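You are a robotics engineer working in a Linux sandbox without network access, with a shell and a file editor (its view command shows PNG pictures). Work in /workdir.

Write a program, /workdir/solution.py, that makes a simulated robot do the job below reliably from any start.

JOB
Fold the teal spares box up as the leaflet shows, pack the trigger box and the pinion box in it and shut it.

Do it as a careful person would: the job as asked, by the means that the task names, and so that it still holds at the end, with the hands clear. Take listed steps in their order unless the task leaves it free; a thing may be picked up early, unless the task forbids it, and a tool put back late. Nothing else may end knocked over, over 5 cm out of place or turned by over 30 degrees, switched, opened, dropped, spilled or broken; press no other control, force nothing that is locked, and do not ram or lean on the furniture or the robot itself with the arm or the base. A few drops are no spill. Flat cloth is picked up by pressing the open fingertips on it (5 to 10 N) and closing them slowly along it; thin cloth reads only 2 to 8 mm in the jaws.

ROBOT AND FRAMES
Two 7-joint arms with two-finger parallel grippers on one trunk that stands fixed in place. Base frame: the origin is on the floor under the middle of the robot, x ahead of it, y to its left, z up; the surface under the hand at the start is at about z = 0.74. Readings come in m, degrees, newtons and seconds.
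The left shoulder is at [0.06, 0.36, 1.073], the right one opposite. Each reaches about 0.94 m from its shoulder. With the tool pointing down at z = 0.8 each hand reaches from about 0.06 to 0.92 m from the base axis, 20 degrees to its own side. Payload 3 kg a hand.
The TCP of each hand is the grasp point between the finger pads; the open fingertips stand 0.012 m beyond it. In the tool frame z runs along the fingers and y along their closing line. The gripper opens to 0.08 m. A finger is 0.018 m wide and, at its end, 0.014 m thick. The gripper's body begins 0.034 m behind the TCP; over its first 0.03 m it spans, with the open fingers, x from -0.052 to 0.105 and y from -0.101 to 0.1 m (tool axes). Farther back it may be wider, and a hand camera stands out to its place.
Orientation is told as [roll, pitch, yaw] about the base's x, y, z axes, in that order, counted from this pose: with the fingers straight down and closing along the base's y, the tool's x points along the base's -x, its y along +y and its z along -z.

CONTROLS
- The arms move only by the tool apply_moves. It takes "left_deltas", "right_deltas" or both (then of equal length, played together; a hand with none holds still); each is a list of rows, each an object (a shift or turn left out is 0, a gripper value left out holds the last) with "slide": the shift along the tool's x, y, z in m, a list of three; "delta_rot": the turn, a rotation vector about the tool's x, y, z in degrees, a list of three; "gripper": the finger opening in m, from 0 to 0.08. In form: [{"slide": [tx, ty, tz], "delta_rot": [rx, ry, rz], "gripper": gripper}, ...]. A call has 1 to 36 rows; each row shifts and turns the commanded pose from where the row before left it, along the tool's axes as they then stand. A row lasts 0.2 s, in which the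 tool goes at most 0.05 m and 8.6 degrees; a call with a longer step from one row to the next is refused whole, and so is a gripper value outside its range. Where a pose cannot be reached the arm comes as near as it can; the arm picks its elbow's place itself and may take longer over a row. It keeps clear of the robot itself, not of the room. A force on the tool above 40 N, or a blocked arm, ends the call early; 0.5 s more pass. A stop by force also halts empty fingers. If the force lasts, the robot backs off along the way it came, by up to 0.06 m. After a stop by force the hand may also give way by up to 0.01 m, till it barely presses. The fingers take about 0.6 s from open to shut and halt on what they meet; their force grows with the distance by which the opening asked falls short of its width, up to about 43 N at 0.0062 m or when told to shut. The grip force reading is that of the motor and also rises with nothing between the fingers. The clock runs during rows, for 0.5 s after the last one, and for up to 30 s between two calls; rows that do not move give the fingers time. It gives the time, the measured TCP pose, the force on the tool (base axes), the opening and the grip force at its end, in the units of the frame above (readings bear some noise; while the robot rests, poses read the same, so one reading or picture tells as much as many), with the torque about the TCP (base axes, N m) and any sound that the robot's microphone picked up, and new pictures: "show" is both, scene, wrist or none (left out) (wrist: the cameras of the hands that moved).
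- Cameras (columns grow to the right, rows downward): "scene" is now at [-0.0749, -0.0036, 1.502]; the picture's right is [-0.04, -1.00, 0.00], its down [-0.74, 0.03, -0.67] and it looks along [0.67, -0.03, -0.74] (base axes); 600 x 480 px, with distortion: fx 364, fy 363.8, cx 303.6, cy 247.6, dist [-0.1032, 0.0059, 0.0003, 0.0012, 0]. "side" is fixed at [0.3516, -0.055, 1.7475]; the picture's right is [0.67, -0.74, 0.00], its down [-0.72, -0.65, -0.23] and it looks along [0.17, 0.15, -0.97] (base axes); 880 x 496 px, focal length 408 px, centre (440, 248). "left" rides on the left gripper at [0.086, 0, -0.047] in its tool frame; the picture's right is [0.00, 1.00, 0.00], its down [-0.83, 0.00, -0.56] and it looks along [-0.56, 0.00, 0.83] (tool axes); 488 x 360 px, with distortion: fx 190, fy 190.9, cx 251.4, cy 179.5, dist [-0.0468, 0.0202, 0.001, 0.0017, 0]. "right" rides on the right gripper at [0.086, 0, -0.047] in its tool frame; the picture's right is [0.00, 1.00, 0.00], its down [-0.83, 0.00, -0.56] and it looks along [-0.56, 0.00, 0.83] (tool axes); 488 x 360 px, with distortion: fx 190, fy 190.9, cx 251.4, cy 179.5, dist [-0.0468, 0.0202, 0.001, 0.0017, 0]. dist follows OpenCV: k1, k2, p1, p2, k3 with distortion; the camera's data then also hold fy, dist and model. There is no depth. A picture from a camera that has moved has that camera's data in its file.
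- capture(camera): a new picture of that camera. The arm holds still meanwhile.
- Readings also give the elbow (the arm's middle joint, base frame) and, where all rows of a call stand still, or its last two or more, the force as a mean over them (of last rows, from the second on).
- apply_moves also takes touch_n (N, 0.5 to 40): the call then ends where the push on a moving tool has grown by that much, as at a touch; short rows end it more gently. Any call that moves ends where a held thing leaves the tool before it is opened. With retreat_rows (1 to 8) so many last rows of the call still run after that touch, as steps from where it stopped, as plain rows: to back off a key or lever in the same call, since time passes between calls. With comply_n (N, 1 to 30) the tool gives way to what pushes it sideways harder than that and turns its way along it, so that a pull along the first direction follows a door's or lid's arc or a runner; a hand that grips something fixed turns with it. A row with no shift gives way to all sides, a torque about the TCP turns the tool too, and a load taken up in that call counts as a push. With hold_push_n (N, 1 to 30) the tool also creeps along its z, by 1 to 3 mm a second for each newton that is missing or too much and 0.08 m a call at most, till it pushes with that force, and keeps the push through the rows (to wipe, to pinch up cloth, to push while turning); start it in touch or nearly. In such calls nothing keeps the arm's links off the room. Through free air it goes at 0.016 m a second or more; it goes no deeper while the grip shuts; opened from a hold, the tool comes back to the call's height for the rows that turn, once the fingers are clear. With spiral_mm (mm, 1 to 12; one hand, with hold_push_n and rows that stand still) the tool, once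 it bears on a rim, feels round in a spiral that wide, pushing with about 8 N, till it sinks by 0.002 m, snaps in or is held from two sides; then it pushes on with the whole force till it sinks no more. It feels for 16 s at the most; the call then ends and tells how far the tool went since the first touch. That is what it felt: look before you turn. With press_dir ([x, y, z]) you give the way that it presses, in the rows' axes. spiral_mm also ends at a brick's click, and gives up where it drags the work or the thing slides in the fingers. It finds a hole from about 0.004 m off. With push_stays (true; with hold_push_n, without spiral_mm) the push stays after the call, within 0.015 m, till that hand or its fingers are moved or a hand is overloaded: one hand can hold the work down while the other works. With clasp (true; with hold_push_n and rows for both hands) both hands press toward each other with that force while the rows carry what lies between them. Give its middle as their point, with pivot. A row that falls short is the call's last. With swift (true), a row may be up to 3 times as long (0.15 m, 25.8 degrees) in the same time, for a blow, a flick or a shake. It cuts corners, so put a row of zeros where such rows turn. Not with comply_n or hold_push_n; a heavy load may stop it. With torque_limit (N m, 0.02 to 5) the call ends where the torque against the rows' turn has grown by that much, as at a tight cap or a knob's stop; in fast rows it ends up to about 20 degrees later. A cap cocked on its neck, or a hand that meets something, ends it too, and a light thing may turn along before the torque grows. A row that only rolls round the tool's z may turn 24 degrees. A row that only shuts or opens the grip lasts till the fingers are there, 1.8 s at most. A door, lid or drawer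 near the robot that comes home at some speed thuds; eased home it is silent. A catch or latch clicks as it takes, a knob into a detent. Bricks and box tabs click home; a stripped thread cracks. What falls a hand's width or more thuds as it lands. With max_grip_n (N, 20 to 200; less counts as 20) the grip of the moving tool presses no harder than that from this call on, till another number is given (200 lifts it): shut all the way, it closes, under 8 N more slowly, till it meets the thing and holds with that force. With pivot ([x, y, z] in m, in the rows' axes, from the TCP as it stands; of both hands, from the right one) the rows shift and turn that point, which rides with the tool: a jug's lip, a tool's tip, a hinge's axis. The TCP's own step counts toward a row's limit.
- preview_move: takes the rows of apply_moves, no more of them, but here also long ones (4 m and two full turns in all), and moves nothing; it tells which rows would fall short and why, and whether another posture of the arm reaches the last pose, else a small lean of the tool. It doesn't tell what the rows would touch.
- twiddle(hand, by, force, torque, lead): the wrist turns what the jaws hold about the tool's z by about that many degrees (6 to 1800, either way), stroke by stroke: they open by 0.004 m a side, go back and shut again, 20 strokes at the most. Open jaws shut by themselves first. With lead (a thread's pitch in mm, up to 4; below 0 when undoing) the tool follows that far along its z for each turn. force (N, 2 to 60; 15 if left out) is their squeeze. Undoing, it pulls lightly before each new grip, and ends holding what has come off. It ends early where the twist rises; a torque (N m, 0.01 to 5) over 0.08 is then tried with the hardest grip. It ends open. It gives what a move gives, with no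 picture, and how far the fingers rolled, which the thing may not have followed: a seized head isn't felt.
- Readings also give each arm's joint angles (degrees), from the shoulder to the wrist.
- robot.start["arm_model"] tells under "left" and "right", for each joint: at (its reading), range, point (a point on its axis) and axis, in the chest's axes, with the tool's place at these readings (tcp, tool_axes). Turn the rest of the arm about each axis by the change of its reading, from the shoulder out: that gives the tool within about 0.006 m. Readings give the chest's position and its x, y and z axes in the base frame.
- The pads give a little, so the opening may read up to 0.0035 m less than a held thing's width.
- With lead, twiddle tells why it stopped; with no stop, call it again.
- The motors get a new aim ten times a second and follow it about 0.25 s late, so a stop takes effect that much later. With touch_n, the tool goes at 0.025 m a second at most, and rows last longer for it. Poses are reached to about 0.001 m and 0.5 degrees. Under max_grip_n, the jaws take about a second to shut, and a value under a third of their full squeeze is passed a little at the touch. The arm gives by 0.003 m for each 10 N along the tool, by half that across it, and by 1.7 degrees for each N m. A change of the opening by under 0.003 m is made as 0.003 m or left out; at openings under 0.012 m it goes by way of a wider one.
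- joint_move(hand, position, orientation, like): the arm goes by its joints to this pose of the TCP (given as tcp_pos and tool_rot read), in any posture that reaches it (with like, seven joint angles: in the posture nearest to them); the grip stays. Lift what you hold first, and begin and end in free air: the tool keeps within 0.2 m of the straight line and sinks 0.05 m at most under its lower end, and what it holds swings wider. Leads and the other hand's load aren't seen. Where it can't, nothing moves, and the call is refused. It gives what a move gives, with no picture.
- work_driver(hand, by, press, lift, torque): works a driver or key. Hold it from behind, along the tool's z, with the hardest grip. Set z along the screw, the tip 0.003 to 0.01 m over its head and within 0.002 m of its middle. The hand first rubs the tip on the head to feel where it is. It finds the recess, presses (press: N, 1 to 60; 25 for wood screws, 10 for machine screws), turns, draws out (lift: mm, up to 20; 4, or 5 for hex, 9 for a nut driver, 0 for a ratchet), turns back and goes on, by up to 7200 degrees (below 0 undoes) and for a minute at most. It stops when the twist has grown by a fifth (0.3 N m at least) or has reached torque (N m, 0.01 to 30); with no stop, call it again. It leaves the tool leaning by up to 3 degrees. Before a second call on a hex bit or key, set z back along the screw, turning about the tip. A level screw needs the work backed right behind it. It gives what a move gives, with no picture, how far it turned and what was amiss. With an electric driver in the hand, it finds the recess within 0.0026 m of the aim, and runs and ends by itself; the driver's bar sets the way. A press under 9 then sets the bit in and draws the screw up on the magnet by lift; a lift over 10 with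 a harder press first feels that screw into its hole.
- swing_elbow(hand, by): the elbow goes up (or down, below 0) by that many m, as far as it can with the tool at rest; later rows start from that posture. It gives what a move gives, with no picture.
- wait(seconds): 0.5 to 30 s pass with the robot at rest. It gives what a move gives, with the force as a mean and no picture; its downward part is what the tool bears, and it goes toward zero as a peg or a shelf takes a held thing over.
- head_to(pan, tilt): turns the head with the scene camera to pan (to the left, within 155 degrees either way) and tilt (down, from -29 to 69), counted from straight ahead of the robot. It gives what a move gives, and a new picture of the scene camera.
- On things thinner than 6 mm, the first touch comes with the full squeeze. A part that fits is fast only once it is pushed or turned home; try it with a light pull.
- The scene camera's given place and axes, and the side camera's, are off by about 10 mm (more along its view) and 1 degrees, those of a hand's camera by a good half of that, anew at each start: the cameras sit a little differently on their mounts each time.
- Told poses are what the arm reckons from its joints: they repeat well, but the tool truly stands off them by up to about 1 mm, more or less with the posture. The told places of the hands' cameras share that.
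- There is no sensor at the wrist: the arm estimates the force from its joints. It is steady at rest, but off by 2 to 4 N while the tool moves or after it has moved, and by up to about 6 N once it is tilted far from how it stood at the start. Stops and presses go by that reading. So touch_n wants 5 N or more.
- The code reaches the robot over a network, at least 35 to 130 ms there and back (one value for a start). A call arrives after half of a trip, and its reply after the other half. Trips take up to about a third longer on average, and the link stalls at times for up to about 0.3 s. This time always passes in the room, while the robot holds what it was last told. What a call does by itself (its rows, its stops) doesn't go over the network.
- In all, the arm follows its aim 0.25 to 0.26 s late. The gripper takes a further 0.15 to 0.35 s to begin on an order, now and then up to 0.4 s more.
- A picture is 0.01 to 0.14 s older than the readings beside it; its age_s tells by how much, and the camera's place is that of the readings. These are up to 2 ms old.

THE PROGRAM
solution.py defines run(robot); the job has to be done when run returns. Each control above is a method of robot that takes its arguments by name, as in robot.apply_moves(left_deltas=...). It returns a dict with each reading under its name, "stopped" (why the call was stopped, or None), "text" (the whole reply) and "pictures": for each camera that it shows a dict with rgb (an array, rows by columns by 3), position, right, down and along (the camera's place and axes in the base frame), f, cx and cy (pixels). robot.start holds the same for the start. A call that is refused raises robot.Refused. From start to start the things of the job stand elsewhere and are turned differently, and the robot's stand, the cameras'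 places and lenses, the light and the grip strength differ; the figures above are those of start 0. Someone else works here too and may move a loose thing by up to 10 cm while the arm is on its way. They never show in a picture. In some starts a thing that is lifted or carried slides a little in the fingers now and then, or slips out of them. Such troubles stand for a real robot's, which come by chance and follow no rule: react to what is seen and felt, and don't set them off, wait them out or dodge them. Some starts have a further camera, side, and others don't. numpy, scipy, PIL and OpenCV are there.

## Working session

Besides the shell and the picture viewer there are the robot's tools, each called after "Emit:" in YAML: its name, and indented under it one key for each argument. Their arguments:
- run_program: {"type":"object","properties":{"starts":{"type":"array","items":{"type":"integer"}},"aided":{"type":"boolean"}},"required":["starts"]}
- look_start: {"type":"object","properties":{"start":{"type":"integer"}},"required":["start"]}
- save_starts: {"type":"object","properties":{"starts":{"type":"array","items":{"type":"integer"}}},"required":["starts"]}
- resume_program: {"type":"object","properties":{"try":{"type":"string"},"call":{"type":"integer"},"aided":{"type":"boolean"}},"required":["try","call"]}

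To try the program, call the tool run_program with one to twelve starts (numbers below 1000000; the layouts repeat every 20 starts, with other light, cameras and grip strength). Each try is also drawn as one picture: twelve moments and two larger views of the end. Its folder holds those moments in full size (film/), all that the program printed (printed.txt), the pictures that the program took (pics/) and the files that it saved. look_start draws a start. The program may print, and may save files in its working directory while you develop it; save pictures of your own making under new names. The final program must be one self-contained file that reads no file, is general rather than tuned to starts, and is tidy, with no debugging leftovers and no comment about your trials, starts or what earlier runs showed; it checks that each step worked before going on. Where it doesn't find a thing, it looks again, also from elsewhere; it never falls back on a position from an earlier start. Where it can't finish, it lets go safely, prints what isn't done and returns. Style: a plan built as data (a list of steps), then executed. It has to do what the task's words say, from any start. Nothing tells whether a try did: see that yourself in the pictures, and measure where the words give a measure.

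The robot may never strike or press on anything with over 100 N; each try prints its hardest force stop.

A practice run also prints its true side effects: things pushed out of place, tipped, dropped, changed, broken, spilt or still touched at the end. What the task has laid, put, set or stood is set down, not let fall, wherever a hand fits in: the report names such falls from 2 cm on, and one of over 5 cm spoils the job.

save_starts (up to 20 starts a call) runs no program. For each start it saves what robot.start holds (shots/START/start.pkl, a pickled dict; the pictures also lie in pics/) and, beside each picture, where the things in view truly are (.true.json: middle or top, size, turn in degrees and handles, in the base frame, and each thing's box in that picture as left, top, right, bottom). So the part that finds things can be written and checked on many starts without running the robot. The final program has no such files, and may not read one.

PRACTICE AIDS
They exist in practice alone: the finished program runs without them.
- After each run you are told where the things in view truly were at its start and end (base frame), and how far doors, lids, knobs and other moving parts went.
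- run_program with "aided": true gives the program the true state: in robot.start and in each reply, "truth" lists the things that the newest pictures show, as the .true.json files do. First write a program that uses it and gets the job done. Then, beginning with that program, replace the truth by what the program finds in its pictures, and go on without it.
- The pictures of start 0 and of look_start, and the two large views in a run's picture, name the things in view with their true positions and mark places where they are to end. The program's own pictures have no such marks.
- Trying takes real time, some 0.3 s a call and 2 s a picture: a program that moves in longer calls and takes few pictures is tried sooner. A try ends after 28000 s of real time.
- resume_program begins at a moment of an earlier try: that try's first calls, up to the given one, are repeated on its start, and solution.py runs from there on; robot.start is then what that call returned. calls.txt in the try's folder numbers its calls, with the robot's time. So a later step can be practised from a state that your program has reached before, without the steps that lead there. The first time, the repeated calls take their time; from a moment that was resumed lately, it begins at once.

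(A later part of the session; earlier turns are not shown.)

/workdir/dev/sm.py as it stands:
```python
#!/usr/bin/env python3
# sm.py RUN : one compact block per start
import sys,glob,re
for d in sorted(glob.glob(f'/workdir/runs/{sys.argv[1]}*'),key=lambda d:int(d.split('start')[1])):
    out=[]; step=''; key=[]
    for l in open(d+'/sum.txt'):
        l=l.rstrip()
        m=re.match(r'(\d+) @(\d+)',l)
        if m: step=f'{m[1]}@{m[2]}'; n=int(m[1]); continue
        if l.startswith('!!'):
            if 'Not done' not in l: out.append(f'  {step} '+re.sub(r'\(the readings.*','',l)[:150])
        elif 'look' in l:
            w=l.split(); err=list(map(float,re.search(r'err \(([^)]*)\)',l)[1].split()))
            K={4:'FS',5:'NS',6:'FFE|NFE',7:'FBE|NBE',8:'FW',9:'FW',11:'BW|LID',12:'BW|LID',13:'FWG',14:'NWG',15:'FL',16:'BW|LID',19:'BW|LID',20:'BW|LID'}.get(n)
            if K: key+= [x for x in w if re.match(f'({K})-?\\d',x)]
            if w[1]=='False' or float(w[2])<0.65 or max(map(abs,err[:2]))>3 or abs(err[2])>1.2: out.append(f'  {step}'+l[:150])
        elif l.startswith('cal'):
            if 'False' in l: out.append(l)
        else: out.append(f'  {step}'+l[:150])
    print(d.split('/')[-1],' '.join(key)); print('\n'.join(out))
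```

Emit:
run_program:
  starts: [0,2,10,11,12,13]
  aided: true

```text
start 0: the program ran to its end; ended at 764 s after 442 calls; force stops 1, the hardest at 40 N; side effects: none; picture: runs/071_start0/film.png
truly, at the start (base frame, m): teal spares box middle [0.639, 0.081, 0.741], turned 34.0 degrees; trigger box middle [0.681, -0.219, 0.754], turned 104.0 degrees; teal spares box inside top [0.638, 0.083, 0.743], turned 34.0 degrees; pinion box middle [0.541, -0.186, 0.756], turned -83.0 degrees; teal spares box lid middle [0.526, 0.251, 0.741], turned to 0.0 degrees (shut 90.0, open 0.0); teal spares box back wall middle [0.581, 0.168, 0.741], turned to -0.0 degrees (shut 90.0, open 0.0); teal spares box right lid wing middle [0.611, 0.311, 0.741], turned to 0.0 degrees (shut 90.0, open 0.0); teal spares box right back ear middle [0.676, 0.231, 0.741], turned to 0.0 degrees (shut 90.0, open 0.0); teal spares box lid flap middle [0.474, 0.329, 0.741], turned to 0.0 degrees (shut 90.0, open 0.0); teal spares box left lid wing middle [0.438, 0.195, 0.741], turned to 0.0 degrees (shut 90.0, open 0.0); teal spares box left back ear middle [0.486, 0.105, 0.741], turned to 0.0 degrees (shut 90.0, open 0.0); teal spares box right side middle [0.734, 0.145, 0.741], turned to 0.0 degrees (shut 90.0, open 0.0); teal spares box left front ear middle [0.603, -0.071, 0.741], turned to -0.0 degrees (shut 90.0, open 0.0); teal spares box left side middle [0.544, 0.018, 0.741], turned to 0.0 degrees (shut 90.0, open 0.0); teal spares box inner wall middle [0.725, -0.048, 0.741], turned to 0.0 degrees (shut 90.0, open 0.0); teal spares box wall top middle [0.711, -0.027, 0.741], turned to -0.0 degrees (shut 90.0, open 0.0)
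truly, at the end (base frame, m): teal spares box middle [0.563, 0.093, 0.741], turned 10.0 degrees; trigger box middle [0.594, 0.12, 0.757], turned 100.0 degrees; teal spares box inside top [0.563, 0.095, 0.743], turned 10.0 degrees; pinion box middle [0.538, 0.056, 0.759], turned -80.0 degrees; red gasket middle [0.656, -0.541, 0.751], turned -81.0 degrees; teal spares box left back ear middle [0.485, 0.159, 0.764], turned to 89.4 degrees (shut 90.0, open 0.0); teal spares box back wall middle [0.549, 0.175, 0.764], turned to 87.2 degrees (shut 90.0, open 0.0); teal spares box right back ear middle [0.615, 0.182, 0.764], turned to 89.3 degrees (shut 90.0, open 0.0); teal spares box lid middle [0.562, 0.1, 0.786], turned to 92.8 degrees (shut 90.0, open 0.0); teal spares box left lid wing middle [0.477, 0.083, 0.769], turned to 90.7 degrees (shut 90.0, open 0.0); teal spares box left side middle [0.473, 0.078, 0.764], turned to 89.7 degrees (shut 90.0, open 0.0)
truly, parts that move: teal spares box lid turns from 90 (shut) to 0 (open) degrees: 0 at the start, -0.2 to 93 on the way, 92.8 at the end; teal spares box back wall turns from 90 (shut) to 0 (open) degrees: -0 at the start, -0 to 90.5 on the way, 87.2 at the end; teal spares box right lid wing turns from 90 (shut) to 0 (open) degrees: 0 at the start, 0 to 155.9 on the way, 91.6 at the end; teal spares box right back ear turns from 90 (shut) to 0 (open) degrees: 0 at the start, -38.3 to 141.6 on the way, 89.3 at the end; teal spares box lid flap turns from 90 (shut) to 0 (open) degrees: 0 at the start, 0 to 114.7 on the way, 85.4 at the end; teal spares box left lid wing turns from 90 (shut) to 0 (open) degrees: 0 at the start, 0 to 154 on the way, 90.7 at the end; teal spares box left back ear turns from 90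 (shut) to 0 (open) degrees: 0 at the start, -49.5 to 143.8 on the way, 89.4 at the end; teal spares box right side turns from 90 (shut) to 0 (open) degrees: 0 at the start, 0 to 149.1 on the way, 89.4 at the end
shut the lid: stopped in row 18 (left hand): the force on the tool passed its limit at 40 N (the readings are from after the stop); the commanded pose is now the measured one
The spares box is folded, packed and shut.

start 2: the program ran to its end; ended at 808 s after 458 calls; force stops 0; side effects: none; picture: runs/071_start2/film.png
truly, at the start (base frame, m): teal spares box middle [0.487, 0.17, 0.741], turned 28.0 degrees; trigger box middle [0.577, -0.062, 0.754], turned -75.0 degrees; teal spares box inside top [0.486, 0.171, 0.743], turned 28.0 degrees; pinion box middle [0.424, -0.129, 0.756], turned -20.0 degrees; teal spares box back wall middle [0.438, 0.262, 0.741], turned to -0.0 degrees (shut 90.0, open 0.0); teal spares box right side middle [0.588, 0.223, 0.741], turned to 0.0 degrees (shut 90.0, open 0.0); teal spares box left side middle [0.386, 0.116, 0.741], turned to 0.0 degrees (shut 90.0, open 0.0); teal spares box front wall middle [0.536, 0.078, 0.741], turned to -0.0 degrees (shut 90.0, open 0.0); teal spares box right back ear middle [0.539, 0.315, 0.741], turned to 0.0 degrees (shut 90.0, open 0.0); teal spares box left back ear middle [0.338, 0.208, 0.741], turned to 0.0 degrees (shut 90.0, open 0.0); teal spares box wall top middle [0.548, 0.055, 0.741], turned to -0.0 degrees (shut 90.0, open 0.0); teal spares box right front ear middle [0.638, 0.129, 0.741], turned to -0.0 degrees (shut 90.0, open 0.0); teal spares box lid middle [0.392, 0.349, 0.741], turned to 0.0 degrees (shut 90.0, open 0.0); teal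 spares box left front ear middle [0.436, 0.022, 0.741], turned to -0.0 degrees (shut 90.0, open 0.0); teal spares box inner wall middle [0.56, 0.032, 0.741], turned to 0.0 degrees (shut 90.0, open 0.0); teal spares box right lid wing middle [0.482, 0.401, 0.741], turned to 0.0 degrees (shut 90.0, open 0.0)
truly, at the end (base frame, m): teal spares box middle [0.512, 0.083, 0.741], turned 9.0 degrees; trigger box middle [0.544, 0.107, 0.757], turned -80.0 degrees; teal spares box inside top [0.512, 0.084, 0.743], turned 9.0 degrees; pinion box middle [0.486, 0.047, 0.759], turned 99.0 degrees; red gasket middle [0.556, -0.541, 0.751], turned -81.0 degrees; teal spares box back wall middle [0.499, 0.164, 0.764], turned to 87.2 degrees (shut 90.0, open 0.0); teal spares box left back ear middle [0.434, 0.149, 0.764], turned to 89.4 degrees (shut 90.0, open 0.0); teal spares box right back ear middle [0.565, 0.171, 0.764], turned to 89.3 degrees (shut 90.0, open 0.0); teal spacer ring middle [0.709, -0.518, 0.744], turned -87.0 degrees; brass ring gear middle [0.579, -0.686, 0.745], turned -91.0 degrees; teal spares box lid middle [0.511, 0.09, 0.786], turned to 92.9 degrees (shut 90.0, open 0.0); teal spares box left lid wing middle [0.426, 0.072, 0.769], turned to 89.7 degrees (shut 90.0, open 0.0); teal spares box right lid wing middle [0.597, 0.101, 0.769], turned to 90.2 degrees (shut 90.0, open 0.0); box leaflet middle [0.795, 0.222, 0.873], turned -79.0 degrees
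truly, parts that move: teal spares box back wall turns from 90 (shut) to 0 (open) degrees: -0 at the start, -0.1 to 90.5 on the way, 87.2 at the end; teal spares box right side turns from 90 (shut) to 0 (open) degrees: 0 at the start, 0 to 150.4 on the way, 89.4 at the end; teal spares box left side turns from 90 (shut) to 0 (open) degrees: 0 at the start, 0 to 151.5 on the way, 90 at the end; teal spares box front wall turns from 90 (shut) to 0 (open) degrees: -0 at the start, -0.1 to 90.8 on the way, 89.4 at the end; teal spares box right back ear turns from 90 (shut) to 0 (open) degrees: 0 at the start, -43.8 to 141.2 on the way, 89.3 at the end; teal spares box left back ear turns from 90 (shut) to 0 (open) degrees: 0 at the start, -48 to 147.9 on the way, 89.4 at the end; teal spares box wall top turns from 90 (shut) to 0 (open) degrees: -0 at the start, -0 to 97.9 on the way, 90.9 at the end; teal spares box right front ear turns from 90 (shut) to 0 (open) degrees: -0 at the start, -43.9 to 142.1 on the way, 89.6 at the end
The spares box is folded, packed and shut.

start 10: the program ran to its end; ended at 810 s after 468 calls; force stops 3, the hardest at 40 N; side effects: none; picture: runs/071_start10/film.png
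truly, at the start (base frame, m): teal spares box middle [0.463, 0.072, 0.741], turned 15.0 degrees; trigger box middle [0.646, -0.1, 0.754], turned 157.0 degrees; teal spares box inside top [0.463, 0.074, 0.743], turned 15.0 degrees; pinion box middle [0.525, -0.241, 0.756], turned -139.0 degrees; teal spares box right back ear middle [0.547, 0.202, 0.741], turned to 0.0 degrees (shut 90.0, open 0.0); teal spares box back wall middle [0.437, 0.173, 0.741], turned to -0.0 degrees (shut 90.0, open 0.0); teal spares box right side middle [0.574, 0.101, 0.741], turned to 0.0 degrees (shut 90.0, open 0.0); teal spares box right lid wing middle [0.512, 0.298, 0.741], turned to 0.0 degrees (shut 90.0, open 0.0); box leaflet middle [0.756, 0.209, 0.873], turned -74.0 degrees; teal spares box lid middle [0.412, 0.269, 0.741], turned to 0.0 degrees (shut 90.0, open 0.0); teal spares box right front ear middle [0.6, -0.002, 0.741], turned to -0.0 degrees (shut 90.0, open 0.0); teal spares box left back ear middle [0.327, 0.144, 0.741], turned to 0.0 degrees (shut 90.0, open 0.0); teal spares box front wall middle [0.489, -0.028, 0.741], turned to -0.0 degrees (shut 90.0, open 0.0); teal spares box lid flap middle [0.388, 0.361, 0.741], turned to 0.0 degrees (shut 90.0, open 0.0); teal spares box left lid wing middle [0.31, 0.246, 0.741], turned to 0.0 degrees (shut 90.0, open 0.0); teal spares box left side middle [0.353, 0.044, 0.741], turned to 0.0 degrees (shut 90.0, open 0.0)
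truly, at the end (base frame, m): teal spares box middle [0.492, 0.081, 0.741], turned 15.0 degrees; trigger box middle [0.519, 0.111, 0.757], turned -74.0 degrees; teal spares box inside top [0.491, 0.083, 0.743], turned 15.0 degrees; pinion box middle [0.47, 0.043, 0.759], turned -74.0 degrees; red gasket middle [0.556, -0.541, 0.751], turned -81.0 degrees; teal spares box right back ear middle [0.535, 0.175, 0.764], turned to 89.3 degrees (shut 90.0, open 0.0); teal spares box back wall middle [0.47, 0.161, 0.764], turned to 87.2 degrees (shut 90.0, open 0.0); teal spares box left back ear middle [0.407, 0.14, 0.764], turned to 89.4 degrees (shut 90.0, open 0.0); teal spacer ring middle [0.709, -0.518, 0.744], turned -87.0 degrees; brass ring gear middle [0.579, -0.686, 0.745], turned -91.0 degrees; teal spares box lid middle [0.49, 0.088, 0.786], turned to 92.9 degrees (shut 90.0, open 0.0); box leaflet middle [0.756, 0.209, 0.873], turned -74.0 degrees; teal spares box right lid wing middle [0.574, 0.108, 0.769], turned to 91.8 degrees (shut 90.0, open 0.0); teal spares box right side middle [0.58, 0.106, 0.764], turned to 89.5 degrees (shut 90.0, open 0.0)
truly, parts that move: teal spares box right back ear turns from 90 (shut) to 0 (open) degrees: 0 at the start, -43.5 to 142.1 on the way, 89.3 at the end; teal spares box back wall turns from 90 (shut) to 0 (open) degrees: -0 at the start, -0.1 to 90.6 on the way, 87.2 at the end; teal spares box right side turns from 90 (shut) to 0 (open) degrees: 0 at the start, 0 to 150.4 on the way, 89.5 at the end; teal spares box right lid wing turns from 90 (shut) to 0 (open) degrees: 0 at the start, 0 to 156.2 on the way, 91.8 at the end; teal spares box lid turns from 90 (shut) to 0 (open) degrees: 0 at the start, -0.2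 to 93 on the way, 92.9 at the end; teal spares box right front ear turns from 90 (shut) to 0 (open) degrees: -0 at the start, -43.6 to 140.9 on the way, 89.6 at the end; teal spares box left back ear turns from 90 (shut) to 0 (open) degrees: 0 at the start, -50.4 to 145.5 on the way, 89.4 at the end; teal spares box front wall turns from 90 (shut) to 0 (open) degrees: -0 at the start, -0.1 to 92 on the way, 89.4 at the end
shut the lid: stopped in row 18 (left hand): the force on the tool passed its limit at 40 N (the readings are from after the stop); the commanded pose is now the measured one
shut the lid: stopped in row 18 (left hand): the force on the tool passed its limit at 40 N (the readings are from after the stop); the commanded pose is now the measured one
The spares box is folded, packed and shut.

start 11: the program ran to its end; ended at 775 s after 442 calls; force stops 0; side effects: none; picture: runs/071_start11/film.png
truly, at the start (base frame, m): teal spares box middle [0.509, 0.161, 0.741], turned -5.0 degrees; trigger box middle [0.479, -0.107, 0.754], turned 168.0 degrees; teal spares box inside top [0.509, 0.163, 0.743], turned -5.0 degrees; pinion box middle [0.619, -0.173, 0.756], turned 55.0 degrees; teal spares box lid middle [0.527, 0.364, 0.741], turned to 0.0 degrees (shut 90.0, open 0.0); teal spares box right lid wing middle [0.631, 0.358, 0.741], turned to 0.0 degrees (shut 90.0, open 0.0); teal spares box back wall middle [0.518, 0.265, 0.741], turned to -0.0 degrees (shut 90.0, open 0.0); teal spares box lid flap middle [0.535, 0.458, 0.741], turned to 0.0 degrees (shut 90.0, open 0.0); teal spares box right back ear middle [0.632, 0.255, 0.741], turned to 0.0 degrees (shut 90.0, open 0.0); teal spares box left lid wing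 middle [0.423, 0.376, 0.741], turned to 0.0 degrees (shut 90.0, open 0.0); teal spares box left back ear middle [0.405, 0.275, 0.741], turned to 0.0 degrees (shut 90.0, open 0.0); teal spares box inner wall middle [0.495, 0.006, 0.741], turned to 0.0 degrees (shut 90.0, open 0.0); teal spares box right side middle [0.623, 0.152, 0.741], turned to 0.0 degrees (shut 90.0, open 0.0); teal spares box wall top middle [0.498, 0.032, 0.741], turned to -0.0 degrees (shut 90.0, open 0.0); teal spares box left side middle [0.395, 0.171, 0.741], turned to 0.0 degrees (shut 90.0, open 0.0); teal spares box front wall middle [0.5, 0.058, 0.741], turned to -0.0 degrees (shut 90.0, open 0.0)
truly, at the end (base frame, m): teal spares box middle [0.518, 0.084, 0.741], turned 9.0 degrees; trigger box middle [0.548, 0.11, 0.757], turned -81.0 degrees; teal spares box inside top [0.518, 0.086, 0.743], turned 9.0 degrees; pinion box middle [0.491, 0.048, 0.759], turned 99.0 degrees; red gasket middle [0.606, -0.541, 0.751], turned -81.0 degrees; teal spares box back wall middle [0.505, 0.166, 0.764], turned to 87.2 degrees (shut 90.0, open 0.0); teal spares box left back ear middle [0.44, 0.151, 0.764], turned to 89.4 degrees (shut 90.0, open 0.0); teal spares box right back ear middle [0.571, 0.172, 0.764], turned to 89.3 degrees (shut 90.0, open 0.0); teal spares box lid middle [0.517, 0.091, 0.786], turned to 92.8 degrees (shut 90.0, open 0.0); brass ring gear middle [0.629, -0.686, 0.745], turned -91.0 degrees; teal spares box left lid wing middle [0.431, 0.074, 0.769], turned to 90.3 degrees (shut 90.0, open 0.0); teal spares box right lid wing middle [0.603, 0.102, 0.769], turned to 89.6 degrees (shut 90.0, open 0.0); teal spacer ring middle [0.759, -0.518, 0.744], turned -87.0 degrees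; teal spares box left side middle [0.427, 0.069, 0.764], turned to 89.7 degrees (shut 90.0, open 0.0)
truly, parts that move: teal spares box lid turns from 90 (shut) to 0 (open) degrees: 0 at the start, -0.2 to 93 on the way, 92.8 at the end; teal spares box right lid wing turns from 90 (shut) to 0 (open) degrees: 0 at the start, 0 to 152.5 on the way, 89.6 at the end; teal spares box back wall turns from 90 (shut) to 0 (open) degrees: -0 at the start, -0.1 to 90.5 on the way, 87.2 at the end; teal spares box lid flap turns from 90 (shut) to 0 (open) degrees: 0 at the start, 0 to 111.9 on the way, 85.5 at the end; teal spares box right back ear turns from 90 (shut) to 0 (open) degrees: 0 at the start, -32 to 141.5 on the way, 89.3 at the end; teal spares box left lid wing turns from 90 (shut) to 0 (open) degrees: 0 at the start, 0 to 153.2 on the way, 90.3 at the end; teal spares box left back ear turns from 90 (shut) to 0 (open) degrees: 0 at the start, -49.5 to 146.3 on the way, 89.4 at the end; teal spares box inner wall turns from 90 (shut) to 0 (open) degrees: 0 at the start, 0 to 103.7 on the way, 89.7 at the end
The spares box is folded, packed and shut.

start 12: the program ran to its end; ended at 819 s after 479 calls; force stops 0; side effects: none; picture: runs/071_start12/film.png
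truly, at the start (base frame, m): teal spares box middle [0.48, 0.099, 0.741], turned 9.0 degrees; trigger box middle [0.498, -0.173, 0.754], turned -168.0 degrees; teal spares box inside top [0.48, 0.101, 0.743], turned 9.0 degrees; pinion box middle [0.648, -0.092, 0.756], turned -38.0 degrees; teal spares box right back ear middle [0.575, 0.22, 0.741], turned to 0.0 degrees (shut 90.0, open 0.0); teal spares box right side middle [0.592, 0.118, 0.741], turned to 0.0 degrees (shut 90.0, open 0.0); teal spares box right lid wing middle [0.549, 0.32, 0.741], turned to 0.0 degrees (shut 90.0, open 0.0); teal spares box back wall middle [0.463, 0.202, 0.741], turned to -0.0 degrees (shut 90.0, open 0.0); box leaflet middle [0.77, 0.355, 0.873], turned -70.0 degrees; teal spares box lid middle [0.447, 0.3, 0.741], turned to 0.0 degrees (shut 90.0, open 0.0); teal spares box right front ear middle [0.61, 0.013, 0.741], turned to -0.0 degrees (shut 90.0, open 0.0); teal spares box front wall middle [0.497, -0.003, 0.741], turned to -0.0 degrees (shut 90.0, open 0.0); teal spares box left back ear middle [0.351, 0.183, 0.741], turned to 0.0 degrees (shut 90.0, open 0.0); teal spacer ring middle [0.709, -0.417, 0.744], turned -87.0 degrees; teal spares box lid flap middle [0.431, 0.393, 0.741], turned to 0.0 degrees (shut 90.0, open 0.0); teal spares box wall top middle [0.501, -0.029, 0.741], turned to -0.0 degrees (shut 90.0, open 0.0)
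truly, at the end (base frame, m): teal spares box middle [0.511, 0.08, 0.741], turned 10.0 degrees; trigger box middle [0.541, 0.106, 0.757], turned -80.0 degrees; teal spares box inside top [0.51, 0.082, 0.743], turned 10.0 degrees; pinion box middle [0.485, 0.043, 0.759], turned 100.0 degrees; red gasket middle [0.556, -0.441, 0.751], turned -81.0 degrees; brass ring gear middle [0.579, -0.586, 0.745], turned -91.0 degrees; teal spares box back wall middle [0.496, 0.162, 0.764], turned to 87.2 degrees (shut 90.0, open 0.0); box leaflet middle [0.77, 0.355, 0.873], turned -70.0 degrees; teal spares box right back ear middle [0.563, 0.169, 0.764], turned to 89.3 degrees (shut 90.0, open 0.0); teal spares box left back ear middle [0.432, 0.146, 0.764], turned to 89.4 degrees (shut 90.0, open 0.0); teal spacer ring middle [0.709, -0.417, 0.744], turned -87.0 degrees; teal spares box lid middle [0.509, 0.087, 0.786], turned to 92.9 degrees (shut 90.0, open 0.0); thick ring gear middle [0.727, -0.559, 0.748], turned -73.0 degrees; teal spares box right lid wing middle [0.596, 0.099, 0.769], turned to 90.5 degrees (shut 90.0, open 0.0); teal spares box left lid wing middle [0.424, 0.07, 0.769], turned to 89.7 degrees (shut 90.0, open 0.0)
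truly, parts that move: teal spares box right back ear turns from 90 (shut) to 0 (open) degrees: 0 at the start, -45.2 to 143.2 on the way, 89.3 at the end; teal spares box right side turns from 90 (shut) to 0 (open) degrees: 0 at the start, 0 to 150.8 on the way, 89.3 at the end; teal spares box right lid wing turns from 90 (shut) to 0 (open) degrees: 0 at the start, 0 to 154.2 on the way, 90.5 at the end; teal spares box back wall turns from 90 (shut) to 0 (open) degrees: -0 at the start, -0.1 to 90.5 on the way, 87.2 at the end; teal spares box lid turns from 90 (shut) to 0 (open) degrees: 0 at the start, -0.2 to 93 on the way, 92.9 at the end; teal spares box right front ear turns from 90 (shut) to 0 (open) degrees: -0 at the start, -45.2 to 142.5 on the way, 89.6 at the end; teal spares box front wall turns from 90 (shut) to 0 (open) degrees: -0 at the start, -0.1 to 90.8 on the way, 89.4 at the end; teal spares box left back ear turns from 90 (shut) to 0 (open) degrees: 0 at the start, -49.9 to 147.5 on the way, 89.4 at the end
pack the trigger box: the trigger box slipped out of the jaws
pack the pinion box: the pinion box is not in the jaws
The spares box is folded, packed and shut.

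start 13: the program ran to its end; ended at 135 s after 101 calls; force stops 4, the hardest at 40 N; side effects: none; picture: runs/071_start13/film.png
truly, at the start (base frame, m): teal spares box middle [0.518, 0.062, 0.741], turned 1.0 degrees; trigger box middle [0.41, -0.211, 0.754], turned 143.0 degrees; teal spares box inside top [0.517, 0.064, 0.743], turned 1.0 degrees; pinion box middle [0.589, -0.161, 0.756], turned 9.0 degrees; box leaflet middle [0.805, 0.134, 0.873], turned -84.0 degrees; teal spares box right back ear middle [0.63, 0.168, 0.741], turned to 0.0 degrees (shut 90.0, open 0.0); teal spares box right side middle [0.632, 0.064, 0.741], turned to 0.0 degrees (shut 90.0, open 0.0); teal spares box back wall middle [0.516, 0.166, 0.741], turned to -0.0 degrees (shut 90.0, open 0.0); teal spares box right lid wing middle [0.618, 0.27, 0.741], turned to 0.0 degrees (shut 90.0, open 0.0); teal spares box lid middle [0.514, 0.265, 0.741], turned to 0.0 degrees (shut 90.0, open 0.0); teal spares box inner wall middle [0.52, -0.094, 0.741], turned to 0.0 degrees (shut 90.0, open 0.0); teal spares box right front ear middle [0.633, -0.043, 0.741], turned to -0.0 degrees (shut 90.0, open 0.0); teal spares box front wall middle [0.519, -0.042, 0.741], turned to -0.0 degrees (shut 90.0, open 0.0); teal spares box left back ear middle [0.402, 0.163, 0.741], turned to 0.0 degrees (shut 90.0, open 0.0); teal spares box left side middle [0.403, 0.06, 0.741], turned to 0.0 degrees (shut 90.0, open 0.0); teal spares box wall top middle [0.52, -0.068, 0.741], turned to -0.0 degrees (shut 90.0, open 0.0)
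truly, at the end (base frame, m): teal spares box middle [0.518, 0.062, 0.741], turned 1.0 degrees; trigger box middle [0.41, -0.211, 0.754], turned 143.0 degrees; teal spares box inside top [0.517, 0.064, 0.743], turned 1.0 degrees; pinion box middle [0.592, -0.154, 0.756], turned 9.0 degrees; teal spares box lid flap middle [0.512, 0.36, 0.741], turned to -0.0 degrees (shut 90.0, open 0.0); teal spares box left lid wing middle [0.41, 0.266, 0.741], turned to 0.0 degrees (shut 90.0, open 0.0); teal spares box lid middle [0.514, 0.265, 0.741], turned to -0.0 degrees (shut 90.0, open 0.0); red gasket middle [0.556, -0.591, 0.751], turned -81.0 degrees; teal spares box right lid wing middle [0.618, 0.27, 0.741], turned to 0.0 degrees (shut 90.0, open 0.0); teal spares box left back ear middle [0.402, 0.163, 0.742], turned to 0.0 degrees (shut 90.0, open 0.0); teal spares box back wall middle [0.516, 0.166, 0.741], turned to 0.0 degrees (shut 90.0, open 0.0); teal spacer ring middle [0.71, -0.567, 0.744], turned -87.0 degrees; teal spares box right back ear middle [0.63, 0.168, 0.742], turned to 0.0 degrees (shut 90.0, open 0.0); brass ring gear middle [0.579, -0.736, 0.745], turned -91.0 degrees
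truly, parts that move: teal spares box right back ear turns from 90 (shut) to 0 (open) degrees: 0 at the start, 0 to 0 on the way, 0 at the end; teal spares box right side turns from 90 (shut) to 0 (open) degrees: 0 at the start, 0 to 0 on the way, 0 at the end; teal spares box back wall turns from 90 (shut) to 0 (open) degrees: -0 at the start, -0 to -0 on the way, 0 at the end; teal spares box right lid wing turns from 90 (shut) to 0 (open) degrees: 0 at the start, 0 to 0 on the way, 0 at the end; teal spares box lid turns from 90 (shut) to 0 (open) degrees: 0 at the start, 0 to 0 on the way, -0 at the end; teal spares box inner wall turns from 90 (shut) to 0 (open) degrees: 0 at the start, 0 to 0 on the way, -0 at the end; teal spares box right front ear turns from 90 (shut) to 0 (open) degrees: -0 at the start, -0 to -0 on the way, 0 at the end; teal spares box front wall turns from 90 (shut) to 0 (open) degrees: -0 at the start, -0 to -0 on the way, 0 at the end
make room: stopped in row 4 (right hand): the force on the tool passed its limit at 40 N (the readings are from after the stop); the commanded pose is now the measured one
make room: stopped in row 4 (right hand): the force on the tool passed its limit at 40 N (the readings are from after the stop); the commanded pose is now the measured one
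make room: stopped in row 4 (right hand): the force on the tool passed its limit at 40 N (the readings are from after the stop); the commanded pose is now the measured one
make room: stopped in row 4 (right hand): the force on the tool passed its limit at 40 N (the readings are from after the stop); the commanded pose is now the measured one
Could not make room: stopped in row 4 (right hand): the force on the tool passed its limit at 40 N (the readings are from after the stop); the commanded pose is now the measured one
Not done: make room, fold the far side, fold the near side, fold the front ears, fold the back ears, raise the front wall, roll the inner wall over, seat its tabs, raise the back wall, lay the lid back, fold the far wing, fold the near wing, fold the flap, stand the lid up, pack the trigger box, pack the pinion box, shut the lid, press the lid level
```

```bash
cd /workdir; python3 dev/sm.py 071 | cut -c1-250 | grep -v "item .* right ('(.\{3,5\} [3-6]\." ; cat > dev/bw.sh <<'E'
for d in runs/$1_*; do echo -n "$(basename $d) "; awk '/^## 11/{f=1} /^## 12/{f=0} f' $d/log.txt | grep -E "raise_back_wall" | sed -E 's/.*raise_back_wall:[0-9]+ //; s/ g80//g; s/ +b\(.*(BW[0-9]+ LID[0-9]+).*/ \1/; s/-0([ )])/0\1/g; s/r\([^)]*\) F\([^)]*\) ?//' | grep -E "^l\(-?[0-9] 1[0-4][0-9] [0-3]?[0-9]\)" | cut -c1-48 | tr '\n' '|'; echo; done
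E
bash dev/bw.sh 071
```

```text
071_start0 FS89/88 NS90/90 FFE83/84 NFE84/85 FBE84/83 NBE83/85 FW59/49 FW87/89 BW46/44 LID45/46 BW3/2 LID5/6 FWG94/92 NWG90/91 FL63/67 BW43/44 LID23/22 BW90/88 LID87/91 BW89/87 LID87/90 BW90/87 LID88/93
  19@390  look True 0.84 err (0.1 3.2 -0.3) FFE85/90 NFE84/90 FBE84/89 BW90/88 LID87/91 FWG98/92 FL33/89
  19@390 !! shut the lid: stopped in row 18 (left hand): the force on the tool passed its limit at 40 N 
  20@429 !! The spares box is folded, packed and shut.
071_start2 FS89/88 NS89/89 FFE83/83 NFE83/84 FBE82/82 NBE86/87 FW58/49 FW88/89 BW46/44 LID46/47 BW4/3 LID6/7 FWG92/91 NWG89/90 FL63/66 BW47/45 LID21/22 BW89/87 LID88/92 BW90/87 LID88/93
  18@399  item pinion box scene None (422 -210 8)
  20@445 !! The spares box is folded, packed and shut.
071_start10 FS90/88 NS89/90 FFE81/83 NFE83/84 FBE82/82 NBE83/84 FW58/49 FW89/89 BW48/45 LID45/48 BW3/3 LID6/7 FWG94/92 NWG90/92 FL62/65 BW47/45 LID19/22 BW90/87 LID88/91 BW90/87 LID88/91 BW89/87 LID88/91 BW90/87 LID88/93
  19@402 !! shut the lid: stopped in row 18 (left hand): the force on the tool passed its limit at 40 N 
  19@402 !! shut the lid: stopped in row 18 (left hand): the force on the tool passed its limit at 40 N 
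  20@455 !! The spares box is folded, packed and shut.
071_start11 FS88/87 NS90/90 FFE81/81 NFE85/84 FBE83/82 NBE86/85 FW59/50 FW89/90 BW47/45 LID46/48 BW3/3 LID7/7 FWG91/90 NWG90/91 FL61/65 BW44/45 LID24/22 BW90/87 LID87/92 BW90/87 LID88/93
  20@429 !! The spares box is folded, packed and shut.
071_start12 FS90/89 NS89/90 FFE83/83 NFE84/85 FBE83/83 NBE87/87 FW58/49 FW89/90 BW45/44 LID45/46 BW3/3 LID7/6 FWG92/91 NWG89/90 FL63/66 BW43/44 LID23/22 BW89/87 LID88/90 BW89/87 LID88/93
  3@29  item pinion box scene ('(4.2 0.2 8.1)', (50, 40, 32)) (648 -92 -38)
  17@367 !! pack the trigger box: the trigger box slipped out of the jaws
  17@367  item trigger box right None (499 -118 -151)
  18@405 !! pack the pinion box: the pinion box is not in the jaws
  18@405  item pinion box right None (591 -155 10)
  20@466 !! The spares box is folded, packed and shut.
071_start13 
  3@29  item pinion box scene ('(3.4 -3.1 -6.5)', (50, 40, 32)) (589 -161 9)
  3@29  item pinion box scene ('(3.3 -3.0 -6.2)', (50, 40, 32)) (589 -161 9)
  3@29 !! make room: stopped in row 4 (right hand): the force on the tool passed its limit at 40 N 
  3@29  item pinion box scene ('(3.1 -3.0 -7.1)', (50, 40, 32)) (589 -161 10)
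  3@29  item pinion box scene ('(3.5 -3.1 -7.9)', (50, 40, 32)) (589 -161 10)
  3@29 !! make room: stopped in row 4 (right hand): the force on the tool passed its limit at 40 N 
  3@29 !! make room: stopped in row 4 (right hand): the force on the tool passed its limit at 40 N 
  3@29 !! make room: stopped in row 4 (right hand): the force on the tool passed its limit at 40 N 
  3@29  item pinion box scene ('(3.6 -3.6 -7.2)', (50, 40, 32)) (592 -154 9)
  3@29 !! Could not make room: stopped in row 4 (right hand): the force on the tool passed its limit at 40 N 
071_start0 l(0 142 5) F(0 0 1) BW8 LID88|l(0 133 9) F(0 11 1) BW16 LID86|l(0 127 20) F(-1 10 2) BW32 LID66|l(1 114 34) F(0 9 10) BW57 LID50|
071_start10 l(1 143 5) F(-1 1 0) BW8 LID88|l(1 133 8) F(-5 13 0) BW15 LID86|l(2 127 19) F(-1 15 0) BW31 LID66|l(2 114 34) F(0 9 7) BW57 LID50|
071_start11 l(1 143 7) F(-1 1 -1) BW7 LID89|l(1 134 10) F(-3 15 1) BW14 LID87|l(1 127 20) F(1 12 0) BW32 LID66|l(1 114 34) F(1 8 7) BW57 LID51|
071_start12 l(1 143 7) F(1 0 1) BW8 LID88|l(1 134 10) F(-2 13 1) BW14 LID86|l(1 128 21) F(2 13 5) BW30 LID67|l(1 114 34) F(3 7 7) BW56 LID51|
071_start13 
071_start2 l(0 143 6) F(0 2 2) BW7 LID88|l(0 134 9) F(1 14 1) BW15 LID86|l(0 127 20) F(-2 13 2) BW32 LID65|l(1 114 34) F(-2 10 9) BW56 LID51|
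```

```bash
cd /workdir && ls && wc -l src/*.py
```

```text
dev
geom.py
pics
runs
shots
solution.py
src
start0
truthsum.py
viz.py
   54 src/a_head.py
  184 src/b_arms.py
  109 src/c_model.py
  340 src/d_eyes.py
  524 src/e_job.py
   75 src/f_plan.py
 1286 total
```

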